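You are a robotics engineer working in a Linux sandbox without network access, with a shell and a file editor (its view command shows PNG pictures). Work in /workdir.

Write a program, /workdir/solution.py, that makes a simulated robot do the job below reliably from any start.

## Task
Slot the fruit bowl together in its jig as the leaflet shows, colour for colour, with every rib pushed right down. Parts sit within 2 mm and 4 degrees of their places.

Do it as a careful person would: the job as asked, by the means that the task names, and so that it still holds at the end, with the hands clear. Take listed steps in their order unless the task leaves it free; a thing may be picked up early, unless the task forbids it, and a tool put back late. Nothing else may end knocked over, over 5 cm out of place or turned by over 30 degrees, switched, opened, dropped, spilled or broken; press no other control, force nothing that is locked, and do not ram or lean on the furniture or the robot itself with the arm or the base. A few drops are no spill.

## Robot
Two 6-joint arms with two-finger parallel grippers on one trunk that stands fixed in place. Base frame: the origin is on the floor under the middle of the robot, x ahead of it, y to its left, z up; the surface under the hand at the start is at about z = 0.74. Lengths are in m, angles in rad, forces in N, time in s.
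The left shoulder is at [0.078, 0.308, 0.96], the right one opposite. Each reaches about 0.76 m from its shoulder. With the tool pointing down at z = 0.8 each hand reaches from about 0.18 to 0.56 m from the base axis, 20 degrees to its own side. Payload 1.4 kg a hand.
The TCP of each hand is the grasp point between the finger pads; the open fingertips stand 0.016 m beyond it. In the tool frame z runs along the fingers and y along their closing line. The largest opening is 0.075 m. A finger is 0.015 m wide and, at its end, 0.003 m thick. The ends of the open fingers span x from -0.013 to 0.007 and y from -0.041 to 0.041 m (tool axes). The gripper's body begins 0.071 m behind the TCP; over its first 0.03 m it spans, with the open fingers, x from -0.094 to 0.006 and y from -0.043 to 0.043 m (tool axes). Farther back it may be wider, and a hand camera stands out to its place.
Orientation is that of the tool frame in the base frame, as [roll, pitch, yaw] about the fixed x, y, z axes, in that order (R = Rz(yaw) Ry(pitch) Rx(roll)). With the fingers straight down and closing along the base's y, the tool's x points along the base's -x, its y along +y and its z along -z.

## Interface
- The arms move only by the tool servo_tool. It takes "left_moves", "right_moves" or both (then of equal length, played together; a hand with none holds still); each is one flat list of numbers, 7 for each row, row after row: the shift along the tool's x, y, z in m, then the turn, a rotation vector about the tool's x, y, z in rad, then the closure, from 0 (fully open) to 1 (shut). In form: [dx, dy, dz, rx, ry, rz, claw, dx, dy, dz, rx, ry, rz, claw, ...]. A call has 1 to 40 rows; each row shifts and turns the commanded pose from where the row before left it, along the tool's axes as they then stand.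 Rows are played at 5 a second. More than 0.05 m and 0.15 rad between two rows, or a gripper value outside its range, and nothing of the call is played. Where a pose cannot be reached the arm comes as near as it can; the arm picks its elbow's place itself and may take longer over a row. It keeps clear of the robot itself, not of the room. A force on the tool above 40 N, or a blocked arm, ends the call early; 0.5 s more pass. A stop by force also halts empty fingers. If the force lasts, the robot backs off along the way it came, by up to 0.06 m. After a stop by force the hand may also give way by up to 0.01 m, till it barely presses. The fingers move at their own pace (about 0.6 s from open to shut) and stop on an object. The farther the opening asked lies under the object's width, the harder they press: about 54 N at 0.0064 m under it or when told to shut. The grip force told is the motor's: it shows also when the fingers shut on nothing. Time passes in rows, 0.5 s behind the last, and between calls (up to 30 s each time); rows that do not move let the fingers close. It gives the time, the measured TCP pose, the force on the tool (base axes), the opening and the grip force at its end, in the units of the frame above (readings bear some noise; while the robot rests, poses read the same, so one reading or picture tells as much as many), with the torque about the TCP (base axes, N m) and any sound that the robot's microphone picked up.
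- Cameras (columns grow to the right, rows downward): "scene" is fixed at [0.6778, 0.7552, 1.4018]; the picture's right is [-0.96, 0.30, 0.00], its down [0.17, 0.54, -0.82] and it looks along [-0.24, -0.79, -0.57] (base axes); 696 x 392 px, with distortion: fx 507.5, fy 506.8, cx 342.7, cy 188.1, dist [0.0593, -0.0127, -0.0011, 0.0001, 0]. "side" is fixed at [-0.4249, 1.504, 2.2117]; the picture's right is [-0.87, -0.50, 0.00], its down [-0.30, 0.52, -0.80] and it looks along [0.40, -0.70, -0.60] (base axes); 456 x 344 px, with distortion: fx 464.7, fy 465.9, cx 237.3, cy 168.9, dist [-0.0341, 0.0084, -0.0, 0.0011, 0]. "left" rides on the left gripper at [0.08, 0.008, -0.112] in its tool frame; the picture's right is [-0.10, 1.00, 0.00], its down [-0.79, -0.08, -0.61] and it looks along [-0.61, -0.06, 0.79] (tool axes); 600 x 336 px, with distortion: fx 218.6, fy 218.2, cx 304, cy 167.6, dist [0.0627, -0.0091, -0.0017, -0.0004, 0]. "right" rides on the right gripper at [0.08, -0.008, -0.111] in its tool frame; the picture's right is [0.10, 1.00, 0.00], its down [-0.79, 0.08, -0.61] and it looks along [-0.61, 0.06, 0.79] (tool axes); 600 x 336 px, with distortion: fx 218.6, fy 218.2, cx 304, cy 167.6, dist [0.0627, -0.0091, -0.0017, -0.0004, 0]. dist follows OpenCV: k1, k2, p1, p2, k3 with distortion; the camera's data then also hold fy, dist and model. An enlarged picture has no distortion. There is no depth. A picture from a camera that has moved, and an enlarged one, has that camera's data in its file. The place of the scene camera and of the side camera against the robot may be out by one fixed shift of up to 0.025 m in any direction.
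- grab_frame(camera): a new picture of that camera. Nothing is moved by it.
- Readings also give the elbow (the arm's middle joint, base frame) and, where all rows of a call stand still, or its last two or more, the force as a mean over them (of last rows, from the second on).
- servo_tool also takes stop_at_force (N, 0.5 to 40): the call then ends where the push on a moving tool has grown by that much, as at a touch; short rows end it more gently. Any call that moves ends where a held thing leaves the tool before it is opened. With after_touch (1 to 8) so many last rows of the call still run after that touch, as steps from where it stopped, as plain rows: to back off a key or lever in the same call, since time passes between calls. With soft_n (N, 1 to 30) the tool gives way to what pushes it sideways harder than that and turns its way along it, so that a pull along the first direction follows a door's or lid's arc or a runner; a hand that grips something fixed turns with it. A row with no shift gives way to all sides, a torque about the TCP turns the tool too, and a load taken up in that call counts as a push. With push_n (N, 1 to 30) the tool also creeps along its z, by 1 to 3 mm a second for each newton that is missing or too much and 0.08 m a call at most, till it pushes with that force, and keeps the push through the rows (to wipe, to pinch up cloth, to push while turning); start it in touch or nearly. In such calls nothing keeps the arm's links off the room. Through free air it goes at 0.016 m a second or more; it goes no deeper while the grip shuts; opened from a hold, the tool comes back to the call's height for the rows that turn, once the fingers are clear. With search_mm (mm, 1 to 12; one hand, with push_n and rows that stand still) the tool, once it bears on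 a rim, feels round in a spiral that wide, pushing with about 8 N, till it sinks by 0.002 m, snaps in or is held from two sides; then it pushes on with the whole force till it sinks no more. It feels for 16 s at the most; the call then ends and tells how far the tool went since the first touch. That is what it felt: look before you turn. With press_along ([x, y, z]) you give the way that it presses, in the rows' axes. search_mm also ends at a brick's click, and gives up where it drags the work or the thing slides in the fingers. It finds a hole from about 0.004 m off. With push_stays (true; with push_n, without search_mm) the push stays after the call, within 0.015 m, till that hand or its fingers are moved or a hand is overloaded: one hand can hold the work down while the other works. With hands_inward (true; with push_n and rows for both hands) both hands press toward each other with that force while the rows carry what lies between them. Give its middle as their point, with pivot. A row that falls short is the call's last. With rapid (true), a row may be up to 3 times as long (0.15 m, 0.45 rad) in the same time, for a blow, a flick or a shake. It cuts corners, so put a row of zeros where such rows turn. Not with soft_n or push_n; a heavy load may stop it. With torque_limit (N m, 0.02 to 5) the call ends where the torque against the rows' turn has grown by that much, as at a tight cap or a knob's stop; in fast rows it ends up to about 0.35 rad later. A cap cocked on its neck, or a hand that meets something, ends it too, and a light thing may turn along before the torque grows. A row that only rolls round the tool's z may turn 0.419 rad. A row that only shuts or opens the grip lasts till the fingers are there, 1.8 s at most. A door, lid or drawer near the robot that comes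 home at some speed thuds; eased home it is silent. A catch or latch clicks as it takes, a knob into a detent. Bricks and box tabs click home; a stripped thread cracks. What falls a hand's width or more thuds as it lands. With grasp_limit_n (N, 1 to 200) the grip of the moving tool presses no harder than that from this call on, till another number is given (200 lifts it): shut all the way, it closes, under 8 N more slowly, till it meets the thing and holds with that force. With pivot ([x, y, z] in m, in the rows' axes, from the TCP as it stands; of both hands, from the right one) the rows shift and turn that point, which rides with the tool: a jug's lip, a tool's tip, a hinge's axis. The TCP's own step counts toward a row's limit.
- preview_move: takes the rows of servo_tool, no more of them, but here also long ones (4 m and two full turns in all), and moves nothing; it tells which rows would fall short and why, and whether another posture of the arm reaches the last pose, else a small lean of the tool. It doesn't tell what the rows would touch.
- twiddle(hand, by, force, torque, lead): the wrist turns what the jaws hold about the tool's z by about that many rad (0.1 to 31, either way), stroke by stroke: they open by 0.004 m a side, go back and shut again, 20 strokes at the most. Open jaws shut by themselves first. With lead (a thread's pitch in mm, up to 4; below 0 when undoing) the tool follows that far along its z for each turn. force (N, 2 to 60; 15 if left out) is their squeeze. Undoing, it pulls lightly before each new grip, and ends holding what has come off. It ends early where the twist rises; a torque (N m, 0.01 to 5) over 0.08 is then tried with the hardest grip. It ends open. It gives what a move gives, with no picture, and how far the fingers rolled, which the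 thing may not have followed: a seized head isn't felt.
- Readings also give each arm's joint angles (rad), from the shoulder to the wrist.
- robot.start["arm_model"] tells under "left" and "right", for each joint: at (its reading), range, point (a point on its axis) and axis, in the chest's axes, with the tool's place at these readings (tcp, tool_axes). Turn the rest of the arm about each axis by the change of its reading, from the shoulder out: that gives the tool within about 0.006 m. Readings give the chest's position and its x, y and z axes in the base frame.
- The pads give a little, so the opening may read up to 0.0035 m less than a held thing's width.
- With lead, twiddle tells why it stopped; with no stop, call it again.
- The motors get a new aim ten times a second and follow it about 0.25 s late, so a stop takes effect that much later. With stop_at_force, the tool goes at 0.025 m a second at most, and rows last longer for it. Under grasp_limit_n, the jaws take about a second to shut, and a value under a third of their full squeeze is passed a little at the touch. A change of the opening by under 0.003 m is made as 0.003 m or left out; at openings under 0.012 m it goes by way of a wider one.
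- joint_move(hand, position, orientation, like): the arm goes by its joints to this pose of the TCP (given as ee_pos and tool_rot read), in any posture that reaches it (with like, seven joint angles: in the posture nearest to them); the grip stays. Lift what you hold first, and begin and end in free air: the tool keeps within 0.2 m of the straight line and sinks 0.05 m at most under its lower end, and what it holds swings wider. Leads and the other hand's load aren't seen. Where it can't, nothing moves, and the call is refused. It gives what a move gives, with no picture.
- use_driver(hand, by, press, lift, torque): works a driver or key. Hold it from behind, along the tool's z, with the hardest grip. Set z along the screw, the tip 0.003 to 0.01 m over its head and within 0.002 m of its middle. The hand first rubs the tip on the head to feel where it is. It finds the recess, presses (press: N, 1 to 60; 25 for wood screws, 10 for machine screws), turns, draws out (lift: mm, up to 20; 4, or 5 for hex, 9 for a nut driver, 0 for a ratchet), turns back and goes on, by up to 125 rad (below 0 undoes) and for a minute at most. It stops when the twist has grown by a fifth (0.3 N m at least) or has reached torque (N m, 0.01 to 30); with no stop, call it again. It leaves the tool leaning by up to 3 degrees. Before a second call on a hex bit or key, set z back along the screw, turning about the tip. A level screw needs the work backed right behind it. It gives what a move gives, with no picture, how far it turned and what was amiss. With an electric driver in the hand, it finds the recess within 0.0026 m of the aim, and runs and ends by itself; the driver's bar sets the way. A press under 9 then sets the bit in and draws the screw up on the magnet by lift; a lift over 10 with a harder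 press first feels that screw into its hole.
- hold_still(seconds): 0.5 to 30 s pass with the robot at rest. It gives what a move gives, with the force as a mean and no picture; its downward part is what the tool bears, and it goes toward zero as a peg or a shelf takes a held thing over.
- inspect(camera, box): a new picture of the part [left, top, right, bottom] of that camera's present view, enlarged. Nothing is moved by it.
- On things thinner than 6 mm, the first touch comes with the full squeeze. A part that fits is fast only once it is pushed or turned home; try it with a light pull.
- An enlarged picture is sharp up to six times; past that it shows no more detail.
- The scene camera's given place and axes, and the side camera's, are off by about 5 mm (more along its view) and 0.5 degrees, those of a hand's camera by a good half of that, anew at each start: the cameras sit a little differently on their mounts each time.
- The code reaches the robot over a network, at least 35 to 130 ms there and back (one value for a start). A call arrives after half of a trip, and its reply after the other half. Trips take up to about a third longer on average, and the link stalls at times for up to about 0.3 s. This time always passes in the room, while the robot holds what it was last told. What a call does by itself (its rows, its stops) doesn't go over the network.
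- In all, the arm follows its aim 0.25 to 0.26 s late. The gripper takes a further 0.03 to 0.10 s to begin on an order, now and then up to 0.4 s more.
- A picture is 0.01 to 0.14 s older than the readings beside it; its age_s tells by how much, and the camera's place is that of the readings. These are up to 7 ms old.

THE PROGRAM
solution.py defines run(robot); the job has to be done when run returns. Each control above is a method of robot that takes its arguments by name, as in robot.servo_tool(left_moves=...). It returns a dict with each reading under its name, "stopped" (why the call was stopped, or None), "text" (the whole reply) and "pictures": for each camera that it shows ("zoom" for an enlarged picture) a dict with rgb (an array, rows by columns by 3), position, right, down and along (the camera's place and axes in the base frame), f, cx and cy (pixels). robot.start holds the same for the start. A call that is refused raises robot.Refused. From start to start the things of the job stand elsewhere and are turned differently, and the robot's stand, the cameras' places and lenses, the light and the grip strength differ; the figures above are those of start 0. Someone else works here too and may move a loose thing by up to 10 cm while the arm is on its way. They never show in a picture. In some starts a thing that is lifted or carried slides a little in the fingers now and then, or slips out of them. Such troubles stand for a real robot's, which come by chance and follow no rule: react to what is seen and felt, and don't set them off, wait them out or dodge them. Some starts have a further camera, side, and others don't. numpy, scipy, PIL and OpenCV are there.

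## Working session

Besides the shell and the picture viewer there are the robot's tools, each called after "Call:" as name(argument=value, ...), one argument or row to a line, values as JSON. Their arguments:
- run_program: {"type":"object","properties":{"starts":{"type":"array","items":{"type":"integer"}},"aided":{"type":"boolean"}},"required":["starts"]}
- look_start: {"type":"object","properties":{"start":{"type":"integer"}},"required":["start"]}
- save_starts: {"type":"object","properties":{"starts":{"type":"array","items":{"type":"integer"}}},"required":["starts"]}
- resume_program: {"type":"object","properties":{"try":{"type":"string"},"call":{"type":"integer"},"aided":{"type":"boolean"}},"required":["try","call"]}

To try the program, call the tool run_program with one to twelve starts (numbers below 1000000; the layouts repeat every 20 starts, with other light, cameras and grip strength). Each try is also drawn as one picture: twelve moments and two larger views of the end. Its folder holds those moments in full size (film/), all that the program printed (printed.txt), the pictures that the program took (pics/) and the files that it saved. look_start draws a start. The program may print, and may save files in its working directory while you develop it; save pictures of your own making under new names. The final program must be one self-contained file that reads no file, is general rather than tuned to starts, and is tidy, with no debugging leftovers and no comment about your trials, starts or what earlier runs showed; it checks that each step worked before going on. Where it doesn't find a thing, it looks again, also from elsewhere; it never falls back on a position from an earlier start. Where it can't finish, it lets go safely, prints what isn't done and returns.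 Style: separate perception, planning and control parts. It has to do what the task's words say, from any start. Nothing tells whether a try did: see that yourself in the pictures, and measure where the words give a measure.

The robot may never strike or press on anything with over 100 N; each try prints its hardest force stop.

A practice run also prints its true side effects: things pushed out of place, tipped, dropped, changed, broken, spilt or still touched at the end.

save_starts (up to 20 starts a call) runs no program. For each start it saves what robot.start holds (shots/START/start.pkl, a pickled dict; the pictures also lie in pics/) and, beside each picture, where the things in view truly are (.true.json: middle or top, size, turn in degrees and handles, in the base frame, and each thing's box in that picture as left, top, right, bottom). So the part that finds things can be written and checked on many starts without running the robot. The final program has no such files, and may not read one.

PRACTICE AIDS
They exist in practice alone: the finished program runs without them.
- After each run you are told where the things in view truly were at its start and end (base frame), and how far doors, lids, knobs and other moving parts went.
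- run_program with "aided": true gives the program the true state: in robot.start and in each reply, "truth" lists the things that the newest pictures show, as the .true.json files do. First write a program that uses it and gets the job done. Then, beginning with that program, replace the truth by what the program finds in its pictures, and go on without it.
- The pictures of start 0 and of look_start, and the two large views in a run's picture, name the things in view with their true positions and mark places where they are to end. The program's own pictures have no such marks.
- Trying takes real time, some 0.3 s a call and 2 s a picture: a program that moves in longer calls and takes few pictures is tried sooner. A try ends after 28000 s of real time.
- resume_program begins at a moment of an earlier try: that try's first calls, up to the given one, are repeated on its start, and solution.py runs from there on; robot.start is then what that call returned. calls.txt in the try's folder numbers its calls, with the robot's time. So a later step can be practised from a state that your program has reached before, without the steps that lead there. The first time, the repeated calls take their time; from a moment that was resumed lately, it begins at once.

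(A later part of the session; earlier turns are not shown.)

```bash
cd /workdir && ls -la . src runs && cat src/a_head.py && cat src/c_fit.py
```

```text
.:
total 3856
drwxr-xr-x  7 agent agent    4096 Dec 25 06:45 .
drwxr-xr-x 22 root  root     4096 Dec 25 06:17 ..
-rw-r--r--  1 agent agent    1053 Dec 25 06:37 G.json
-rw-r--r--  1 agent agent     602 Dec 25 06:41 an1.py
-rw-r--r--  1 agent agent    1644 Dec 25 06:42 an2.py
-rw-r--r--  1 agent agent     761 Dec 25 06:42 an3.py
-rw-r--r--  1 agent agent    1753 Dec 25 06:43 an4.py
-rw-r--r--  1 agent agent    1704 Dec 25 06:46 body.py
-rw-r--r--  1 agent agent    3443 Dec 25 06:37 calib.py
-rw-r--r--  1 agent agent    2003 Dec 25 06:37 dev_model.py
-rw-r--r--  1 agent agent    2184 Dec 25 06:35 devlib.py
-rw-r--r--  1 agent agent     517 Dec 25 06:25 geo.py
-rw-r--r--  1 agent agent    1763 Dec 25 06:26 kin.py
-rw-r--r--  1 agent agent    1616 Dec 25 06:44 lib0.py
-rw-r--r--  1 agent agent 1464952 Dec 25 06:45 m1.png
-rw-r--r--  1 agent agent 2359822 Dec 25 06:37 m2.png
-rw-r--r--  1 agent agent    1027 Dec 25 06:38 mkposes.py
-rw-r--r--  1 agent agent     745 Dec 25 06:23 montage.py
drwxr-xr-x  2 agent agent    4096 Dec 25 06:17 pics
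-rw-r--r--  1 agent agent    1520 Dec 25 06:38 poses.txt
-rw-r--r--  1 agent agent    1064 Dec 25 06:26 reach.py
-rw-r--r--  1 agent agent    1963 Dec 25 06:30 rect.py
drwxr-xr-x  9 agent agent    4096 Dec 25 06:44 runs
drwxr-xr-x 22 agent agent    4096 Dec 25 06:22 shots
-rw-r--r--  1 agent agent    4740 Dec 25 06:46 solution.py
drwxr-xr-x  2 agent agent    4096 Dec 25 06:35 src
drwxr-xr-x  3 agent agent    4096 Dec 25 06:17 start0
-rw-r--r--  1 agent agent     682 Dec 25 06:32 t1.py
-rw-r--r--  1 agent agent    1013 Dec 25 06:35 t2.py
-rw-r--r--  1 agent agent     849 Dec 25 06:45 t3.py

runs:
total 36
drwxr-xr-x 9 agent agent 4096 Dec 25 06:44 .
drwxr-xr-x 7 agent agent 4096 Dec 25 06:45 ..
drwxr-xr-x 4 agent agent 4096 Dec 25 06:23 002_start5
drwxr-xr-x 4 agent agent 4096 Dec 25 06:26 003_start0
drwxr-xr-x 4 agent agent 4096 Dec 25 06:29 004_start0
drwxr-xr-x 4 agent agent 4096 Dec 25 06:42 005_start0
drwxr-xr-x 4 agent agent 4096 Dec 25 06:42 005_start22
drwxr-xr-x 4 agent agent 4096 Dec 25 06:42 005_start23
drwxr-xr-x 4 agent agent 4096 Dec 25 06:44 006_start16

src:
total 28
drwxr-xr-x 2 agent agent  4096 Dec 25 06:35 .
drwxr-xr-x 7 agent agent  4096 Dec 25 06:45 ..
-rw-r--r-- 1 agent agent   967 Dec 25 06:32 a_head.py
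-rw-r--r-- 1 agent agent 13716 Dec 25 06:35 c_fit.py
import numpy as np
import cv2
from scipy.spatial.transform import Rotation

MM = 0.001
DEG = np.pi / 180
X, Y, Z = np.eye(3)


def turn(rotvec):
    return cv2.Rodrigues(np.asarray(rotvec, float))[0]


def rotvec(R):
    return Rotation.from_matrix(R).as_rotvec()


def frame(p=(0, 0, 0), R=None):
    T = np.eye(4)
    T[:3, 3] = p
    if R is not None:
        T[:3, :3] = R
    return T


def shift(x=0.0, y=0.0, z=0.0):
    return frame((x, y, z))


def spin(axis, angle):
    return frame(R=turn(axis * angle))


def inv(T):
    return frame(-T[:3, :3].T @ T[:3, 3], T[:3, :3].T)


def carry(T, points):
    return np.asarray(points) @ T[:3, :3].T + T[:3, 3]


def nudge(step):
    """The pose change made of a shift (first three numbers) and a rotation vector."""
    return frame(step[:3], turn(step[3:]))


def gap(A, B):
    """The step, in the axes of A, that leads from pose A to pose B."""
    D = inv(A) @ B
    return np.r_[D[:3, 3], rotvec(D[:3, :3])]


class Solid:
    """A flat outline in x and z, drawn out along y, with points sampled on its edges."""

    def __init__(self, outline, thickness, colour, place=np.eye(4), spacing=2.5 * MM):
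        n = len(outline)
        this, after = np.arange(n), (np.arange(n) + 1) % n
        front = np.c_[outline[:, 0], np.full(n, -thickness / 2), outline[:, 1]]
        self.corners = carry(place, np.r_[front, front + thickness * Y])
        run = front[after] - front
        length = np.linalg.norm(run, axis=1)
        rim = np.cross(Y, run / length[:, None])
        self.normals = np.r_[rim, [-Y, Y]] @ place[:3, :3].T
        self.faces = list(np.c_[this, after, after + n, this + n]) + [this, this + n]
        self.anchor = np.array([face[0] for face in self.faces])
        self.colour = np.asarray(colour, float)
        edges = [(i + side * n, after[i] + side * n, i, n + side) for i in this for side in (0, 1)]
        edges += [(after[i], after[i] + n, i, after[i]) for i in this if rim[i] @ rim[after[i]] < 0.9]
        rows, parts = [], []
        for edge in edges:
            size = np.linalg.norm(self.corners[edge[1]] - self.corners[edge[0]])
            count = int(size / spacing + 0.4)
            rows += [edge] * count
            parts += [(k + 0.5) / count for k in range(count)]
        self.rows, self.parts = np.array(rows), np.array(parts)
        start, end = self.corners[self.rows[:, 0]], self.corners[self.rows[:, 1]]
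        self.points = start + (end - start) * self.parts[:, None]
        self.tangents = (end - start) / np.linalg.norm(end - start, axis=1)[:, None]
        self.beside = self.rows[:, 2:]


class Body:
    """Something rigid with a pose in the jig's frame. Bodies that are not `modelled` only hide others."""

    def __init__(self, solids=(), pose=np.eye(4), modelled=True):
        self.solids, self.pose, self.modelled = list(solids), pose.copy(), modelled


class View:
    """A picture without distortion, taken by the camera `eye` (a Body)."""

    def __init__(self, picture, eye):
        self.eye = eye
        self.focal = np.array([picture["f"], picture.get("fy", picture["f"])])
        self.centre = np.array([picture["cx"], picture["cy"]])
        rgb = np.ascontiguousarray(picture["rgb"])
        if picture.get("dist") is not None:
            K = np.array([[self.focal[0], 0, self.centre[0]], [0, self.focal[1], self.centre[1]], [0, 0, 1]])
            maps = cv2.initUndistortRectifyMap(K, np.asarray(picture["dist"], float), None, K,
                                               rgb.shape[1::-1], cv2.CV_32FC1)
            rgb = cv2.remap(rgb, *maps, cv2.INTER_CUBIC)
            self.valid = ((maps[0] > 1) & (maps[0] < rgb.shape[1] - 2) & (maps[1] > 1) & (maps[1] < rgb.shape[0] - 2))
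        else:
            self.valid = np.ones(rgb.shape[:2], bool)
        self.rgb = cv2.GaussianBlur(rgb.astype(np.float32), (0, 0), 0.6)
        self.size = np.array(rgb.shape[1::-1])

    def pixels(self, points):
        return points[..., :2] / points[..., 2:] * self.focal + self.centre

    def sample(self, pixels, image=None):
        pixels = pixels.astype(np.float32)
        return cv2.remap(self.rgb if image is None else image, pixels[..., 0], pixels[..., 1],
                         cv2.INTER_LINEAR, borderMode=cv2.BORDER_REPLICATE)


NEAR = 8 * MM


def in_front(polygon):
    """The part of a polygon (camera axes) that lies before the lens."""
    if polygon[:, 2].min() >= NEAR:
        return polygon
    kept = []
    for a, b in zip(polygon, np.roll(polygon, -1, axis=0)):
        if a[2] >= NEAR:
            kept.append(a)
        if (a[2] >= NEAR) != (b[2] >= NEAR):
            kept.append(a + (b - a) * (NEAR - a[2]) / (b[2] - a[2]))
    return np.array(kept)


class Sketch:
    """What a view would show of these bodies: the nearest face at each pixel, and each face's colour."""

    def __init__(self, view, bodies):
        self.view = view
        width, height = view.size
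        self.face = np.zeros((height, width), np.int32)
        self.depth = np.full((height, width), np.inf, np.float32)
        self.drawn = []
        colours, known = [[TABLE_COLOUR]], [[True]]
        count = 1
        for body in bodies:
            for solid in body.solids:
                if self.draw(solid, inv(view.eye.pose) @ body.pose, count):
                    self.drawn.append((body, solid, count))
                    up = np.clip(solid.normals @ body.pose[2, :3], -0.3, 1)[:, None]
                    colours.append(solid.colour[0] + (solid.colour[1] - solid.colour[0]) * up)
                    known.append([body.modelled] * len(up))
                    count += len(up)
        self.colours, self.known = np.concatenate(colours), np.concatenate(known)

    def draw(self, solid, T, first):
        view = self.view
        corners = carry(T, solid.corners)
        if corners[:, 2].max() < NEAR:
            return False
        normals = solid.normals @ T[:3, :3].T
        offsets = (normals * corners[solid.anchor]).sum(1)
        shown = [k for k in np.flatnonzero(offsets < -1e-6) if corners[solid.faces[k], 2].max() > NEAR]
        shown.sort(key=lambda k: 1 if k >= len(offsets) - 2 else -np.linalg.norm(corners[solid.faces[k]].sum(0)))
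        polygons = [view.pixels(in_front(corners[solid.faces[k]])) for k in shown]
        if not polygons:
            return False
        every = np.concatenate(polygons)
        low = np.clip(np.floor(every.min(0)), 0, view.size).astype(int)
        high = np.clip(np.ceil(every.max(0)) + 1, 0, view.size).astype(int)
        if (high <= low).any():
            return False
        patch = np.full((high - low)[::-1], -1, np.int32)
        for k, polygon in zip(shown, polygons):
            cv2.fillPoly(patch, [np.round((polygon - low) * 8).astype(np.int32)], int(k), shift=3)
        v, u = np.nonzero(patch >= 0)
        k = patch[v, u]
        u, v = u + low[0], v + low[1]
        slope = (normals[k, 0] * (u - view.centre[0]) / view.focal[0]
                 + normals[k, 1] * (v - view.centre[1]) / view.focal[1] + normals[k, 2])
        depth = np.clip(offsets[k] / np.minimum(slope, -1e-6), corners[:, 2].min(), corners[:, 2].max())
        nearer = depth < self.depth[v, u]
        u, v = u[nearer], v[nearer]
        self.depth[v, u], self.face[v, u] = depth[nearer], first + k[nearer]
        return True

    def edges(self):
        """For each drawn solid, the edge points in sight, with their normals and expected colour steps."""
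        view = self.view
        for body, solid, first in self.drawn:
            if not body.modelled:
                continue
            T = inv(view.eye.pose) @ body.pose
            points = carry(T, solid.points)
            index = np.flatnonzero(points[:, 2] > 3 * NEAR)
            pixels = view.pixels(points[index])
            inside = ((pixels > 4) & (pixels < view.size - 5)).all(1)
            index, pixels = index[inside], pixels[inside]
            along = view.pixels(points[index] + MM * solid.tangents[index] @ T[:3, :3].T) - pixels
            scale = np.linalg.norm(along, axis=1) + 1e-9
            normals = along[:, ::-1] * (1, -1) / scale[:, None]
            spots = np.round(pixels + normals * np.array([-1.6, 1.6])[:, None, None]).astype(int)
            sides = self.face[spots[..., 1], spots[..., 0]]
            steps = self.colours[sides[1]] - self.colours[sides[0]]
            own = (sides[:, :, None] == first + solid.beside[index]).any(axis=(0, 2))
            good = (own & self.known[sides].all(0) & view.valid[spots[..., 1], spots[..., 0]].all(0)
                    & (np.linalg.norm(steps, axis=1) > 14))
            if good.any():
                yield body, solid, index[good], pixels[good], normals[good], steps[good], scale[good]


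class Marks:
    """The model's edge points in one view, and how much the picture looks like them across each edge."""

    def __init__(self, view, bodies, reach):
        self.view = view
        found = list(Sketch(view, bodies).edges())
        self.found = found
        self.bodies = [f[0] for f in found for _ in f[2]]
        if not found:
            return
        self.local = np.concatenate([f[1].points[f[2]] for f in found])
        self.pixels, self.normals, steps, scale = (np.concatenate([f[k] for f in found]) for k in (3, 4, 5, 6))
        self.offsets = np.arange(-reach, reach + 1)
        across = np.arange(-reach - 1, reach + 2)[None, :, None] * self.normals[:, None]
        sideways = (self.normals[:, ::-1] * (1, -1) * np.clip(0.6 * scale, 0.5, 2.5)[:, None])[:, None]
        profile = sum(view.sample(self.pixels[:, None] + across + k * sideways) for k in (-1, 0, 1)) / 3
        slope = profile[:, 2:] - profile[:, :-2]
        contrast = np.linalg.norm(steps, axis=1)
        response = np.einsum("ijk,ik->ij", slope, steps / contrast[:, None])
        before, here, after = response[:, :-2], response[:, 1:-1], response[:, 2:]
        peak = (here > before) & (here >= after) & (here > 5)
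        self.places = self.offsets[1:-1] + np.where(peak, 0.5 * (after - before) / (2 * here - before - after + 1e-6), 0)
        self.strength = peak * np.minimum(1, here / (6 + 0.15 * contrast[:, None])) ** 2
        self.weight = np.minimum(1, scale * 1.2) * np.minimum(1, contrast / 50)

    def members(self, body):
        return np.array([b is body for b in self.bodies], bool)

    def slopes(self, free):
        """How far each point moves across its edge (pixels) for a step of each free body."""
        view = self.view
        J = np.zeros((len(self.local), 6 * len(free)))
        for body in set(self.bodies):
            rows = self.members(body)
            T = inv(view.eye.pose) @ body.pose
            points = carry(T, self.local[rows])
            flat = self.normals[rows] * view.focal / points[:, 2:]
            pull = np.c_[flat, -(flat * points[:, :2]).sum(1) / points[:, 2]]
            if view.eye in free:
                k = 6 * free.index(view.eye)
                J[rows, k:k + 6] = -np.c_[pull, np.cross(points, pull)]
            if body in free:
                k = 6 * free.index(body)
                pull = pull @ T[:3, :3]
                J[rows, k:k + 6] = np.c_[pull, np.cross(self.local[rows], pull)]
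        return J

    def match(self, moved, spread):
        """The likeliest picture edge for each point once it has moved so far, and how good that is."""
        score = self.strength * np.exp(-0.5 * ((self.places - moved[:, None]) / spread) ** 2)
        best = score.argmax(1)
        rows = np.arange(len(best))
        return self.places[rows, best], score[rows, best]


class Belief:
    """What is known beforehand of a body's pose, alone or against another body (sigma: 3 in m, 3 in rad)."""

    def __init__(self, body, sigma, base=None, at=np.eye(4)):
        self.body, self.base, self.sigma, self.at = body, base, np.asarray(sigma, float), at
        self.expected = (body.pose if base is None else inv(base.pose) @ body.pose) @ at

    def error(self, body_step=np.zeros(6), base_step=np.zeros(6)):
        pose = self.body.pose @ nudge(body_step) @ self.at
        if self.base is not None:
            pose = inv(self.base.pose @ nudge(base_step)) @ pose
        return gap(self.expected, pose) / self.sigma

    def linearised(self, free):
        error = self.error()
        J = np.zeros((6, 6 * len(free)))
        for k, step in enumerate(np.eye(6) * 1e-5):
            if self.body in free:
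                J[:, 6 * free.index(self.body) + k] = (self.error(body_step=step) - error) / 1e-5
            if self.base in free:
                J[:, 6 * free.index(self.base) + k] = (self.error(base_step=step) - error) / 1e-5
        return error, J


def sigma(mm, degrees):
    return np.r_[np.broadcast_to(mm, 3) * MM, np.broadcast_to(degrees, 3) * DEG]


class Fit:
    """Moves the bodies named in the beliefs till the model's edges lie on those of the pictures."""

    def __init__(self, views, bodies, beliefs, reaches=(10, 5, 3), follow=lambda: None):
        self.free = free = list(dict.fromkeys(belief.body for belief in beliefs))
        for reach in reaches:
            follow()
            self.marks = [m for m in (Marks(view, bodies, reach) for view in views) if m.bodies]
            slopes = [m.slopes(free) for m in self.marks]
            error, prior = (np.concatenate(part) for part in zip(*(b.linearised(free) for b in beliefs)))
            step = np.zeros(6 * len(free))
            for spread in np.geomspace(reach * 0.6, max(0.7, reach * 0.15), 8):
                H, g = prior.T @ prior, -prior.T @ error
                for m, J in zip(self.marks, slopes):
                    place, score = m.match(J @ step, spread)
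                    weighted = J.T * (m.weight * score / (1 + spread) ** 2)
                    H, g = H + weighted @ J, g + weighted @ place
                step = np.linalg.solve(H, g)
            for k, body in enumerate(free):
                body.pose = body.pose @ nudge(step[6 * k:6 * k + 6])
        follow()
        self.covariance = np.linalg.inv(H)
        self.scores = [m.match(J @ step, 1.0)[1] for m, J in zip(self.marks, slopes)]

    def support(self, *bodies):
        """The share of these bodies' edges that the pictures bear out, and the weight of edge points in sight."""
        seen = total = 0.0
        for m, score in zip(self.marks, self.scores):
            rows = np.any([m.members(body) for body in bodies], axis=0)
            seen, total = seen + m.weight[rows] @ score[rows], total + m.weight[rows].sum()
        return seen / (total + 1e-9), total

    def doubt(self, body):
        k = 6 * self.free.index(body)
        return np.sqrt(np.diag(self.covariance)[k:k + 6])
```

```bash
cd /workdir && for f in dev_model.py devlib.py kin.py lib0.py body.py G.json; do echo "=== $f"; cat $f; done
```

```text
=== dev_model.py
exec(open('/workdir/src/a_head.py').read())
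import json
G=dict(pitch=34,slot=6.5,ch=1.2,chv=1.2,t=6,A=124,B=140,top0=30,top1=42,texp=2,rho0=0.72,bot1=50,bexp=2,notch=8,nslot=6.5,combH=20,combL=207,combT=6,combS=6.5,combD=8,combV=51,cch=1.2,
       plU=235,plV=265,plT=8,rkW=100,rkT=8,blW=72,blH=12,rkS=7,rkP=32,rkE=10,blE=25,half=0.0)
def rib_outline(long,off,g):
    A,B=(g['B'],g['A']) if long else (g['A'],g['B'])
    L=A*(1-(abs(off)/B)**3)**(1/3)
    rho=lambda a:((abs(a)/A)**3+(abs(off)/B)**3)**(1/3)
    top=lambda a:g['top0']+g['top1']*rho(a)**g['texp']
    bot=lambda a:g['bot1']*(max(0,rho(a)-g['rho0'])/(1-g['rho0']))**g['bexp']
    def run(f,cuts,sgn):
        pts=[];a=-L+(g['ch'] if sgn<0 else 0)
        if sgn<0: pts.append((-L,f(-L)-g['chv']))
        for c,w,d in cuts:
            e=c-w/2-g['ch']
            pts+=[(x,f(x)) for x in np.linspace(a,e,24 if (len(pts)==0 and sgn>0) else 5)]
            pts+=[(c-w/2,f(c-w/2)+sgn*g['chv']),(c-w/2,d),(c+w/2,d),(c+w/2,f(c+w/2)+sgn*g['chv'])]
            a=c+w/2+g['ch']
        n=(24 if sgn>0 else 5) if cuts else 31
        pts+=[(x,f(x)) for x in np.linspace(a,L-(g['ch'] if sgn<0 else 0),n)]
        if sgn<0: pts.append((L,f(L)-g['chv']))
        return pts
    mid=lambda c:(top(c)+bot(c))/2+g['half']*(-1 if long else 1)
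    if long:
        lo=run(bot,[(c,g['nslot'],g['notch']) for c in(-g['combV'],g['combV'])],1)
        hi=run(top,[(c,g['slot'],mid(c)) for c in g['pitch']*np.arange(-3,4)],-1)
    else:
        lo=run(bot,[(c,g['slot'],mid(c)) for c in g['pitch']*np.arange(-2.5,3)],1);hi=run(top,[],-1)
    return np.array(lo+hi[::-1])*MM
def comb_outline(g):
    H=g['combH'];c=g['cch'];L=g['combL']/2;w=g['combS']/2
    p=[(-L,H-c),(-L+c,H)]
    for s in g['pitch']*np.arange(-2.5,3):
        p+=[(s-w-c,H),(s-w,H-c),(s-w,g['combD']),(s+w,g['combD']),(s+w,H-c),(s+w+c,H)]
    p+=[(L-c,H),(L,H-c)]
    return np.array([(-L,0),(L,0)]+p[::-1])*MM
def rect(w,z0,z1): return np.array([(-w/2,z0),(w/2,z0),(w/2,z1),(-w/2,z1)])*MM
=== devlib.py
from dev_model import *
TABLE_COLOUR=np.array([195,195,200.])
COL=dict(walnut=[(55,40,32),(85,65,58)],padauk=[(135,52,40),(160,72,60)],oak=[(140,105,58),(180,145,95)],maple=[(160,153,143),(205,202,195)],
  plate=[(85,92,105),(130,140,158)],comb=[(98,106,120),(195,200,215)],rack=[(95,103,116),(135,145,162)])
exec(open('/workdir/src/c_fit.py').read())
np.set_printoptions(precision=3,suppress=True,linewidth=220)
def loadpic(f):
    c=json.load(open(f+'.json'));c['rgb']=cv2.imread(f+'.png')[:,:,::-1].copy();return c
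def told(c):
    U,_,V=np.linalg.svd(np.array([c['right'],c['down'],c['along']]).T);return frame(c['position'],U@V)
def overlay(view,bodies,scale=1,reach=4):
    m=Marks(view,bodies,reach)
    im=cv2.resize(np.clip(view.rgb,0,255).astype(np.uint8)[:,:,::-1],None,fx=scale,fy=scale,interpolation=cv2.INTER_CUBIC).copy()
    if m.bodies:
        pl,sc=m.match(np.zeros(len(m.pixels)),1.0)
        for p,s in zip(m.pixels,sc):
            q=np.round((p+0.5)*scale-0.5).astype(int)
            im[max(0,q[1]-(scale>1)):q[1]+1,max(0,q[0]-(scale>1)):q[0]+1]=(0,255,0) if s>0.4 else (255,0,255)
    return im
def sheet(ims,out,cols=3):
    h=max(i.shape[0] for i in ims);w=max(i.shape[1] for i in ims)
    M=np.zeros((h*((len(ims)+cols-1)//cols),w*cols,3),np.uint8)
    for k,i in enumerate(ims): M[(k//cols)*h:(k//cols)*h+i.shape[0],(k%cols)*w:(k%cols)*w+i.shape[1]]=i
    cv2.imwrite(out,M)
LONG=dict(walnut=17,padauk=51,maple=85);SHORT=dict(walnut=0,padauk=34,oak=68,maple=102)
def jig_solids(g):
    return [Solid(rect(g['plU'],-g['plT'],0),g['plV']*MM,COL['plate'])]+[Solid(comb_outline(g),g['combT']*MM,COL['comb'],shift(y=s*g['combV']*MM)) for s in(-1,1)]
def rack_solids(n,g):
    P=g['rkP'];L=(n-1)*P+g['rkS']+2*g['blE']
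    S=[Solid(rect(g['rkW'],-g['rkT'],0),(L+2*g['rkE'])*MM,COL['rack'])]
    for k in range(n+1):
        lo=(k-n/2-0.5)*P+g['rkS']/2;hi=lo+P-g['rkS']
        if k==0: lo=hi-g['blE']
        if k==n: hi=lo+g['blE']
        S.append(Solid(rect(g['blW'],0,g['blH']),(hi-lo)*MM,COL['rack'],shift(y=(hi+lo)/2*MM)))
    return S
def rib_solid(long,wood,g):
    return [Solid(rib_outline(long,(LONG if long else SHORT)[wood],g),g['t']*MM,COL[wood])]
=== kin.py
import numpy as np
from scipy.spatial.transform import Rotation as Rot
def rv(v): return Rot.from_rotvec(v).as_matrix()
def rpy(a): return Rot.from_euler('xyz',a).as_matrix()
class Kin:
    def __init__(s,start,side):
        m=start['arm_model'][side]
        keep=[i for i,a in enumerate(m['axis']) if np.linalg.norm(a)>0.5]
        s.keep=keep
        s.at=np.array(m['at'])[keep]; s.rng=np.array(m['range'])[keep]
        s.pt=np.array(m['point'])[keep]+np.array(start['chest position']); ax=np.array(m['axis'])[keep]; s.ax=ax/np.linalg.norm(ax,axis=1)[:,None]
        s.tcp=np.array(m['tcp'])+np.array(start['chest position'])
        U,_,V=np.linalg.svd(np.array(m['tool_axes']).T); s.R0=U@V
    def fk(s,q,full=False):
        R=np.eye(3);t=np.zeros(3);A=[];P=[]
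        for i in range(6):
            A.append(R@s.ax[i]);P.append(R@s.pt[i]+t)
            Ri=rv(s.ax[i]*(q[i]-s.at[i]))
            t=t+R@(s.pt[i]-Ri@s.pt[i]);R=R@Ri
        p=R@s.tcp+t;R=R@s.R0
        if full:
            A=np.array(A);P=np.array(P)
            return p,R,np.r_[np.cross(A,p-P).T,A.T],P
        return p,R
    def ik(s,p,R,q0=None,it=60):
        q=s.at.copy() if q0 is None else np.array(q0,float)
        for k in range(it):
            p1,R1,J,_=s.fk(q,True)
            e=np.r_[p-p1,0.3*Rot.from_matrix(R@R1.T).as_rotvec()]
            if np.linalg.norm(e)<1e-5:break
            J[3:]*=0.3
            dq=np.linalg.solve(J.T@J+1e-4*np.eye(6),J.T@e)
            dq*=min(1,0.4/np.abs(dq).max())
            q=np.clip(q+dq,s.rng[:,0],s.rng[:,1])
        return q,np.linalg.norm(e)
def tool(yaw,tilt):
    """tool pointing down; yaw = heading of the tool's -x; tilt>0 swings the fingers toward the heading"""
    return rv([0,0,yaw])@rv([0,-tilt,0])@np.diag([-1.,1,-1])
=== lib0.py
import numpy as np, time, pickle, json
from scipy.spatial.transform import Rotation as Rot
np.set_printoptions(precision=4,suppress=True,linewidth=200)
def rv(v): return Rot.from_rotvec(v).as_matrix()
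def rpy(a): return Rot.from_euler('xyz',a).as_matrix()
def tool(yaw,tilt,lean=0):
    return rv([0,0,np.radians(yaw)])@rv([np.radians(lean),0,0])@rv([0,-np.radians(tilt),0])@np.diag([-1.,1,-1])
class Hand:
    def __init__(s,robot,side):
        s.robot=robot;s.side=side;s.r=robot.start
        s.p=np.array(s.r[side+'_ee_pos']);s.R=rpy(s.r[side+'_tool_rot']);s.claw=1-s.r[side+'_width']/0.075
        s.claw=min(1,max(0,s.claw))
    def pose(s): return np.array(s.r[s.side+'_ee_pos']),rpy(s.r[s.side+'_tool_rot'])
    def go(s,p=None,R=None,claw=None,step=0.04,still=1,**kw):
        p=s.p if p is None else np.array(p,float);R=s.R if R is None else R
        if claw is not None:s.claw=claw
        w=Rot.from_matrix(s.R.T@R).as_rotvec()
        n=int(max(1,np.ceil(np.linalg.norm(p-s.p)/step),np.ceil(np.linalg.norm(w)/0.13)))
        rows=[];Rk=s.R
        for k in range(n):
            rows+=list(Rk.T@(p-s.p)/n)+list(w/n)+[s.claw];Rk=Rk@rv(w/n)
        rows+=[0,0,0,0,0,0,s.claw]*still
        s.r=s.robot.servo_tool(**{s.side+'_moves':[float(x) for x in rows]},**kw)
        s.p=p;s.R=R
        q,Q=s.pose()
        LOG(s.side,'t',s.r['t'],'cmd',p,'err mm',(q-p)*1000,'deg',np.degrees(Rot.from_matrix(Q@R.T).as_rotvec()),'F',s.r[s.side+'_ft_force'],'w',s.r[s.side+'_width'],'q',s.r[s.side+'_joint angles'],s.r['stopped'])
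        return s.r
def LOG(*a):
    with open('log.txt','a') as f: print(*a,file=f)
=== body.py
class JH(Hand):
    def setup(s,q):
        s.k=Kin(s.robot.start,s.side);p,R=s.k.fk(q)
        s.r=s.robot.joint_move(hand=s.side,position=list(map(float,p)),orientation=list(map(float,Rot.from_matrix(R).as_euler('xyz'))))
        s.p,s.R,s.qc=p,R,q.copy()
    def q(s): return np.array(s.r[s.side+'_joint angles'])[s.k.keep]
    def play(s,Q,tag='',**kw):
        rows=[]
        for q in Q:
            p,R=s.k.fk(q);rows+=list(s.R.T@(p-s.p))+list(Rot.from_matrix(s.R.T@R).as_rotvec())+[0.9];s.p,s.R=p,R
        s.qc=Q[-1].copy()
        s.r=s.robot.servo_tool(**{s.side+'_moves':[float(x) for x in rows]},**kw)
        f=lambda v:' '.join('%4.0f'%(x*1000) for x in v)
        LOG(tag,'cmd',f(s.qc-s.q0),'| q',f(s.q()-s.q0),'| lag',f(s.qc-s.q()),'| mm',np.round((s.pose()[0]-s.k.fk(s.q0)[0])*1000,1),s.r[s.side+'_ft_force'])
def run(robot):
    H=JH(robot,'right');k=Kin(robot.start,'right')
    q0=k.at.copy();q0[5]=-1
    q0,e=k.ik(np.array([0.605,-0.07,0.87]),tool(84,50),q0);LOG(q0,e)
    H.q0=q0;H.setup(q0);H.play([q0],'start')
    E=np.eye(6)
    for j,st in((1,0.006),(2,0.006),(3,0.004),(0,0.002)):
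        for d in [1]*8+[-1]*14+[1]*6: H.play([H.qc+d*st*E[j]],'j%d'%j)
    A=np.array([0.008,0.045,0.035,0.02,0.015,0.015])
    rng=np.random.default_rng(0)
    for n,hold in((8,1),(16,1),(8,2)):
        for rep in range(4):
            H.play([q0+rng.normal(0,0.02,6)]*2,'off')
            H.play([q0+A*(-1)**i*(1-i/n)*np.array([1,1,-1,1,1,1]) for i in range(n) for _ in range(hold)]+[q0],'dither%d,%d'%(n,hold))
    for n in (3,12):
        for rep in range(3):
            H.play([q0-2*A]*2,'back')
            H.play([q0-2*A*(1-(i+1)/n) for i in range(n)],'ramp%d'%n)
    LOG(H.r['text'])
=== G.json
{"pitch": 34, "slot": 6.514833605742372, "ch": 1.4348085831471729, "chv": 1.7098913174144168, "t": 6.067427150185624, "A": 124.01069171935089, "B": 139.97948180301924, "top0": 30.071891059874215, "top1": 42.04580320219436, "texp": 2.1975828720547126, "rho0": 0.74771963347314, "bot1": 50.4507539847595, "bexp": 2.1384707360312096, "notch": 8.317743439343609, "nslot": 6.528013295602744, "combH": 20.179262816361227, "combL": 207.9884425172388, "combT": 6.09313761836114, "combS": 6.562411456953977, "combD": 8.197866562277927, "combV": 51.05292606420411, "cch": 1.45656327490867, "plU": 229.85099956345294, "plV": 259.7251001030985, "plT": 8.28018827063248, "rkW": 99.75240826441853, "rkT": 8.517568715201362, "blW": 71.75702170748735, "blH": 11.66795941380473, "rkS": 8.403067321155913, "rkP": 32.006854745286034, "rkE": -0.06770713026870277, "blE": 17.91064877209676, "half": 0.19440921131715896, "yL": 264.9875609051633, "yS": -280.9126435365254, "xL": -0.012661981977953029, "xS": -0.03829134496623686, "zR": 0.20271847345739974, "pxo": 0, "pyo": 0}
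```

View /workdir/start0/pics/000_scene.png

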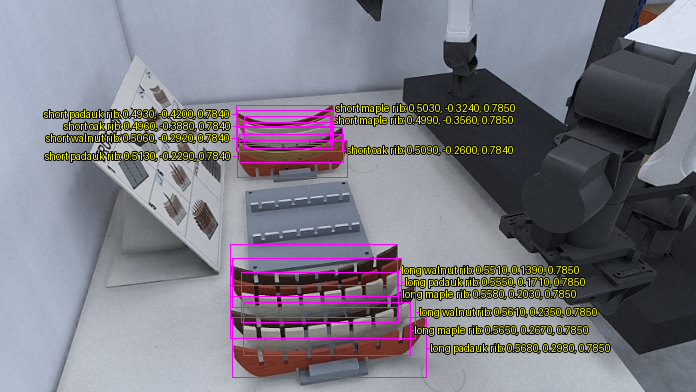

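```bash
cd /workdir && (cat lib0.py; sed -n '5,35p' kin.py; cat body.py) > solution.py && python3 -c "import ast;ast.parse(open('solution.py').read())" && tail -45 solution.py | head -12; cat an4.py; cat calib.py; ls runs/006_start16 runs/006_start16/pics | head -40
```

```text
        return p,R
    def ik(s,p,R,q0=None,it=60):
        q=s.at.copy() if q0 is None else np.array(q0,float)
        for k in range(it):
            p1,R1,J,_=s.fk(q,True)
            e=np.r_[p-p1,0.3*Rot.from_matrix(R@R1.T).as_rotvec()]
            if np.linalg.norm(e)<1e-5:break
            J[3:]*=0.3
            dq=np.linalg.solve(J.T@J+1e-4*np.eye(6),J.T@e)
            dq*=min(1,0.4/np.abs(dq).max())
            q=np.clip(q+dq,s.rng[:,0],s.rng[:,1])
        return q,np.linalg.norm(e)
from devlib import *
import pickle,sys
from kin import Kin
from scipy.optimize import least_squares
JB=frame([0.532,-0.045,0.749],turn(Z*-6*DEG))
def grav(k,q):
    p,R,J,P=k.fk(q,True);A=J[3:].T
    coms=[(P[1]+P[2])/2,(P[2]+P[3])/2,P[4],p-R[:,2]*0.12-R[:,0]*0.044];m=[1.4,1.0,0.5,0.9];last=[1,2,4,5]
    return np.array([sum(mm*A[j]@np.cross(c-P[j],[0,0,-9.81]) for c,mm,l in zip(coms,m,last) if j<=l) for j in range(6)])
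for run in sys.argv[1:]:
  st,out=pickle.load(open(f'runs/{run}/cal.pkl','rb'));_,log=pickle.load(open(f'runs/{run}/log.pkl','rb'))
  for s in('left','right'):
    k=Kin(st,s);D=[]
    for e,l in zip(out,log):
        if e['side']!=s or e['sup'][0]<0.5:continue
        q=np.array(e['r'][s+'_joint angles'])[k.keep];qc,_=k.ik(*l['cmd'],q)
        p,R,J,P=k.fk(q,True)
        D.append((e,q,np.clip((qc-q)/np.array([3,8,8,5,5,5])*1000,-1,1),grav(k,q),J))
    def res(x,use):
        r=[]
        for e,q,sg,tau,J in D:
            dq=x[:6]+use[0]*x[6:12]*sg+use[1]*x[12:18]*tau+use[2]*x[30:36]*np.tanh(tau/0.05)
            T=frame(*k.fk(q+dq))@inv(frame(*k.fk(q)))@e['tool']
            cam=T@e['mount']@nudge(x[18:24]);tru=JB@nudge(x[24:30])@e['cam']
            r.append(gap(cam@inv(e['mount']),tru@inv(e['mount']))/sigma(0.5,0.15))
        pri=x/np.r_[[0.05]*6,[0.005]*6,[0.02]*6,sigma(3,0.3),sigma(1,[.1,.1,.3]),[0.005]*6]
        return np.r_[np.concatenate(r),pri]
    for use in((0,0,0),(1,0,0),(1,1,0),(1,1,1)):
        o=least_squares(res,np.zeros(36),args=(use,));x=o.x
        print(run,s,use,'rms',(o.fun[:-36].reshape(-1,6)*sigma(0.5,0.15)/sigma(1,1)).std(0).round(2))
    print('  off',x[:6]*1000,'bl',x[6:12]*1000,'flex',x[12:18]*1000,'gsign',x[30:]*1000,'\n  mount',x[18:24]/sigma(1,1),'jig',x[24:30]/sigma(1,1))
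from devlib import *
import glob,os,pickle
G.update(rho0=0.75,blE=20,rkE=0,plU=232,yL=265,yS=-281,xL=0,xS=0,zR=0,pxo=0,pyo=0)
if os.path.exists('G.json'): G.update(json.load(open('G.json')))
JB=frame([0.532,-0.045,0.749],turn(Z*-6*DEG))
LW='walnut padauk maple walnut maple padauk'.split();SW='padauk oak maple maple walnut oak padauk'.split()
def build(g):
    jig=Body(jig_solids(g))
    RL=Body(rack_solids(6,g),shift(g['xL']*MM,g['yL']*MM,g['zR']*MM));RS=Body(rack_solids(7,g),shift(g['xS']*MM,g['yS']*MM,g['zR']*MM))
    ribs=[Body(rib_solid(True,w,g),RL.pose@shift(y=(k-2.5)*g['rkP']*MM)) for k,w in enumerate(LW)]
    ribs+=[Body(rib_solid(False,w,g),RS.pose@shift(y=(k-3)*g['rkP']*MM)) for k,w in enumerate(SW)]
    return [jig,RL,RS]+ribs
groups={}
for D in ['runs/002_start5/pics/','runs/004_start0/pics/']+[d+'/pics/' for d in os.environ.get('MORE','').split()]:
    for f in sorted(glob.glob(D+'*.png')):
        f=f[:-4]
        if 'side' in f or '031_' in f: continue
        c=loadpic(f);key=None
        for k in groups:
            if k[0]==D and np.abs(np.array(k[1:])-c['position']).max()<0.0006:key=k
        key=key or (D,*c['position'])
        groups.setdefault(key,[]).append((f,c))
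bodies=build(G);views=[];eyes=[]
for k,L in groups.items():
    eye=Body(pose=inv(JB)@told(L[0][1]));vs=[View(c,eye) for f,c in L]
    for v,(f,c) in zip(vs,L): v.name=f;v.zoom='zoom' in f
    F=Fit(vs[:1],bodies,[Belief(eye,sigma(15,3))],(25,20,14,8,4,3))
    if F.support(*bodies)[0]<0.3: print('skip',L[0][0]);continue
    F=Fit(vs,bodies,[Belief(eye,sigma(15,3))],(8,4,3));eyes.append(eye)
    if len(vs)>1: vs=[v for v in vs if v.zoom or 'scene' not in v.name]
    views+=vs
fixed=['pitch','combV','rkP','pxo','pyo'] if os.environ.get('FIX') else ['pitch','pxo','pyo']
names=[n for n in G if n not in fixed]
for it,reach in enumerate((14,10,8,5,4,3,3)):
    bodies=build(G);alt=[build({**G,n:G[n]+(0.001 if n in('rho0','texp','bexp') else 0.02)}) for n in names]
    nE=6*len(eyes);Js=[];ms=[]
    for v in views:
        m=Marks(v,bodies,reach if v.zoom else max(3,reach//3))
        if not m.bodies: continue
        J=m.slopes(eyes);Jg=np.zeros((len(J),len(names)))
        for j,B in enumerate(alt):
            P=[]
            for body,solid,idx,*_ in m.found:
                b=B[bodies.index(body)];s=b.solids[body.solids.index(solid)]
                a,e=s.corners[solid.rows[idx,0]],s.corners[solid.rows[idx,1]]
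                P.append(carry(inv(v.eye.pose)@b.pose,a+(e-a)*solid.parts[idx,None]))
            Jg[:,j]=((v.pixels(np.concatenate(P))-m.pixels)*m.normals).sum(1)/(0.001 if names[j] in('rho0','texp','bexp') else 0.02)
        Js.append(np.c_[J,Jg,m.normals*v.zoom]);ms.append(m)
    step=np.zeros(Js[0].shape[1])
    for spread in np.geomspace(reach*0.6,max(0.8,reach*0.2),6):
        H=np.diag(np.r_[np.tile(1/sigma(10,2)**2,len(eyes)),[100 if n in('rho0','texp','bexp') else 0.3 for n in names],1,1]);g=np.zeros(len(step))
        for m,J in zip(ms,Js):
            pl,sc=m.match(J@step,spread);W=J.T*(m.weight*sc);H=H+W@J;g=g+W@pl
        step=np.linalg.solve(H,g)
    for k,e in enumerate(eyes): e.pose=e.pose@nudge(step[6*k:6*k+6])
    for j,n in enumerate(names): G[n]=float(G[n]+step[nE+j])
    print(it,step[-2:],{n:round(G[n],2) for n in names})
json.dump(G,open('G.json','w'))
bodies=build(G)
ims=[overlay(v,bodies) for v in views if v.zoom]
sheet(ims[:12],'m1.png',3);sheet(ims[12:27],'m2.png',3)
runs/006_start16:
calls.txt
film
film.png
log.pkl
log.txt
pics
printed.txt
solution.py

runs/006_start16/pics:
000_left.json
000_left.png
000_right.json
000_right.png
000_scene.json
000_scene.png
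000_side.json
000_side.png
002_zoom.json
002_zoom.png
003_left.json
003_left.png
006_zoom.json
006_zoom.png
007_left.json
007_left.png
009_zoom.json
009_zoom.png
010_left.json
010_left.png
012_zoom.json
012_zoom.png
013_left.json
013_left.png
```

Call:
run_program(
  starts=[0],
)

```text
start 0: the program crashed; ended at 144 s after 139 calls; force stops 0; side effects: none; picture: runs/007_start0/film.png
truly, at the start (base frame, m): long maple rib middle [0.558, 0.203, 0.785], turned -6.0 degrees; long padauk rib middle [0.568, 0.298, 0.785], turned -6.0 degrees; long walnut rib middle [0.551, 0.139, 0.785], turned -6.0 degrees; long walnut rib middle [0.561, 0.235, 0.785], turned -6.0 degrees; long padauk rib middle [0.555, 0.171, 0.785], turned -6.0 degrees; long maple rib middle [0.565, 0.267, 0.785], turned -6.0 degrees; short maple rib middle [0.499, -0.356, 0.785], turned -6.0 degrees; short oak rib middle [0.509, -0.26, 0.784], turned -6.0 degrees; short padauk rib middle [0.493, -0.42, 0.784], turned -6.0 degrees; short walnut rib middle [0.506, -0.292, 0.784], turned -6.0 degrees; short padauk rib middle [0.513, -0.229, 0.784], turned -6.0 degrees; short oak rib middle [0.496, -0.388, 0.784], turned -6.0 degrees; short maple rib middle [0.503, -0.324, 0.785], turned -6.0 degrees
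truly, at the end (base frame, m): long maple rib middle [0.558, 0.203, 0.785], turned -6.0 degrees; long padauk rib middle [0.568, 0.298, 0.785], turned -6.0 degrees; long walnut rib middle [0.551, 0.139, 0.785], turned -6.0 degrees; long walnut rib middle [0.561, 0.235, 0.785], turned -6.0 degrees; long padauk rib middle [0.555, 0.171, 0.785], turned -6.0 degrees; long maple rib middle [0.565, 0.267, 0.785], turned -6.0 degrees; short maple rib middle [0.499, -0.356, 0.785], turned -6.0 degrees; short oak rib middle [0.509, -0.26, 0.784], turned -6.0 degrees; short padauk rib middle [0.493, -0.42, 0.784], turned -6.0 degrees; short walnut rib middle [0.506, -0.292, 0.784], turned -6.0 degrees; short padauk rib middle [0.513, -0.229, 0.784], turned -6.0 degrees; short oak rib middle [0.496, -0.388, 0.784], turned -6.0 degrees; short maple rib middle [0.503, -0.324, 0.785], turned -6.0 degrees; bowl leaflet middle [0.78, -0.167, 0.873], turned -97.0 degrees
Traceback (most recent call last):
  File "solution.py", line 91, in run
    H.play([q0-2*A]*2,'back')
    ~~~~~~^^^^^^^^^^^^^^^^^^^
  File "solution.py", line 72, in play
    s.r=s.robot.servo_tool(**{s.side+'_moves':[float(x) for x in rows]},**kw)
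        ~~~~~~~~~~~~~~~~~~^^^^^^^^^^^^^^^^^^^^^^^^^^^^^^^^^^^^^^^^^^^^^^^^^^^
Refused: row 1 steps farther than a row can; nothing moved
```

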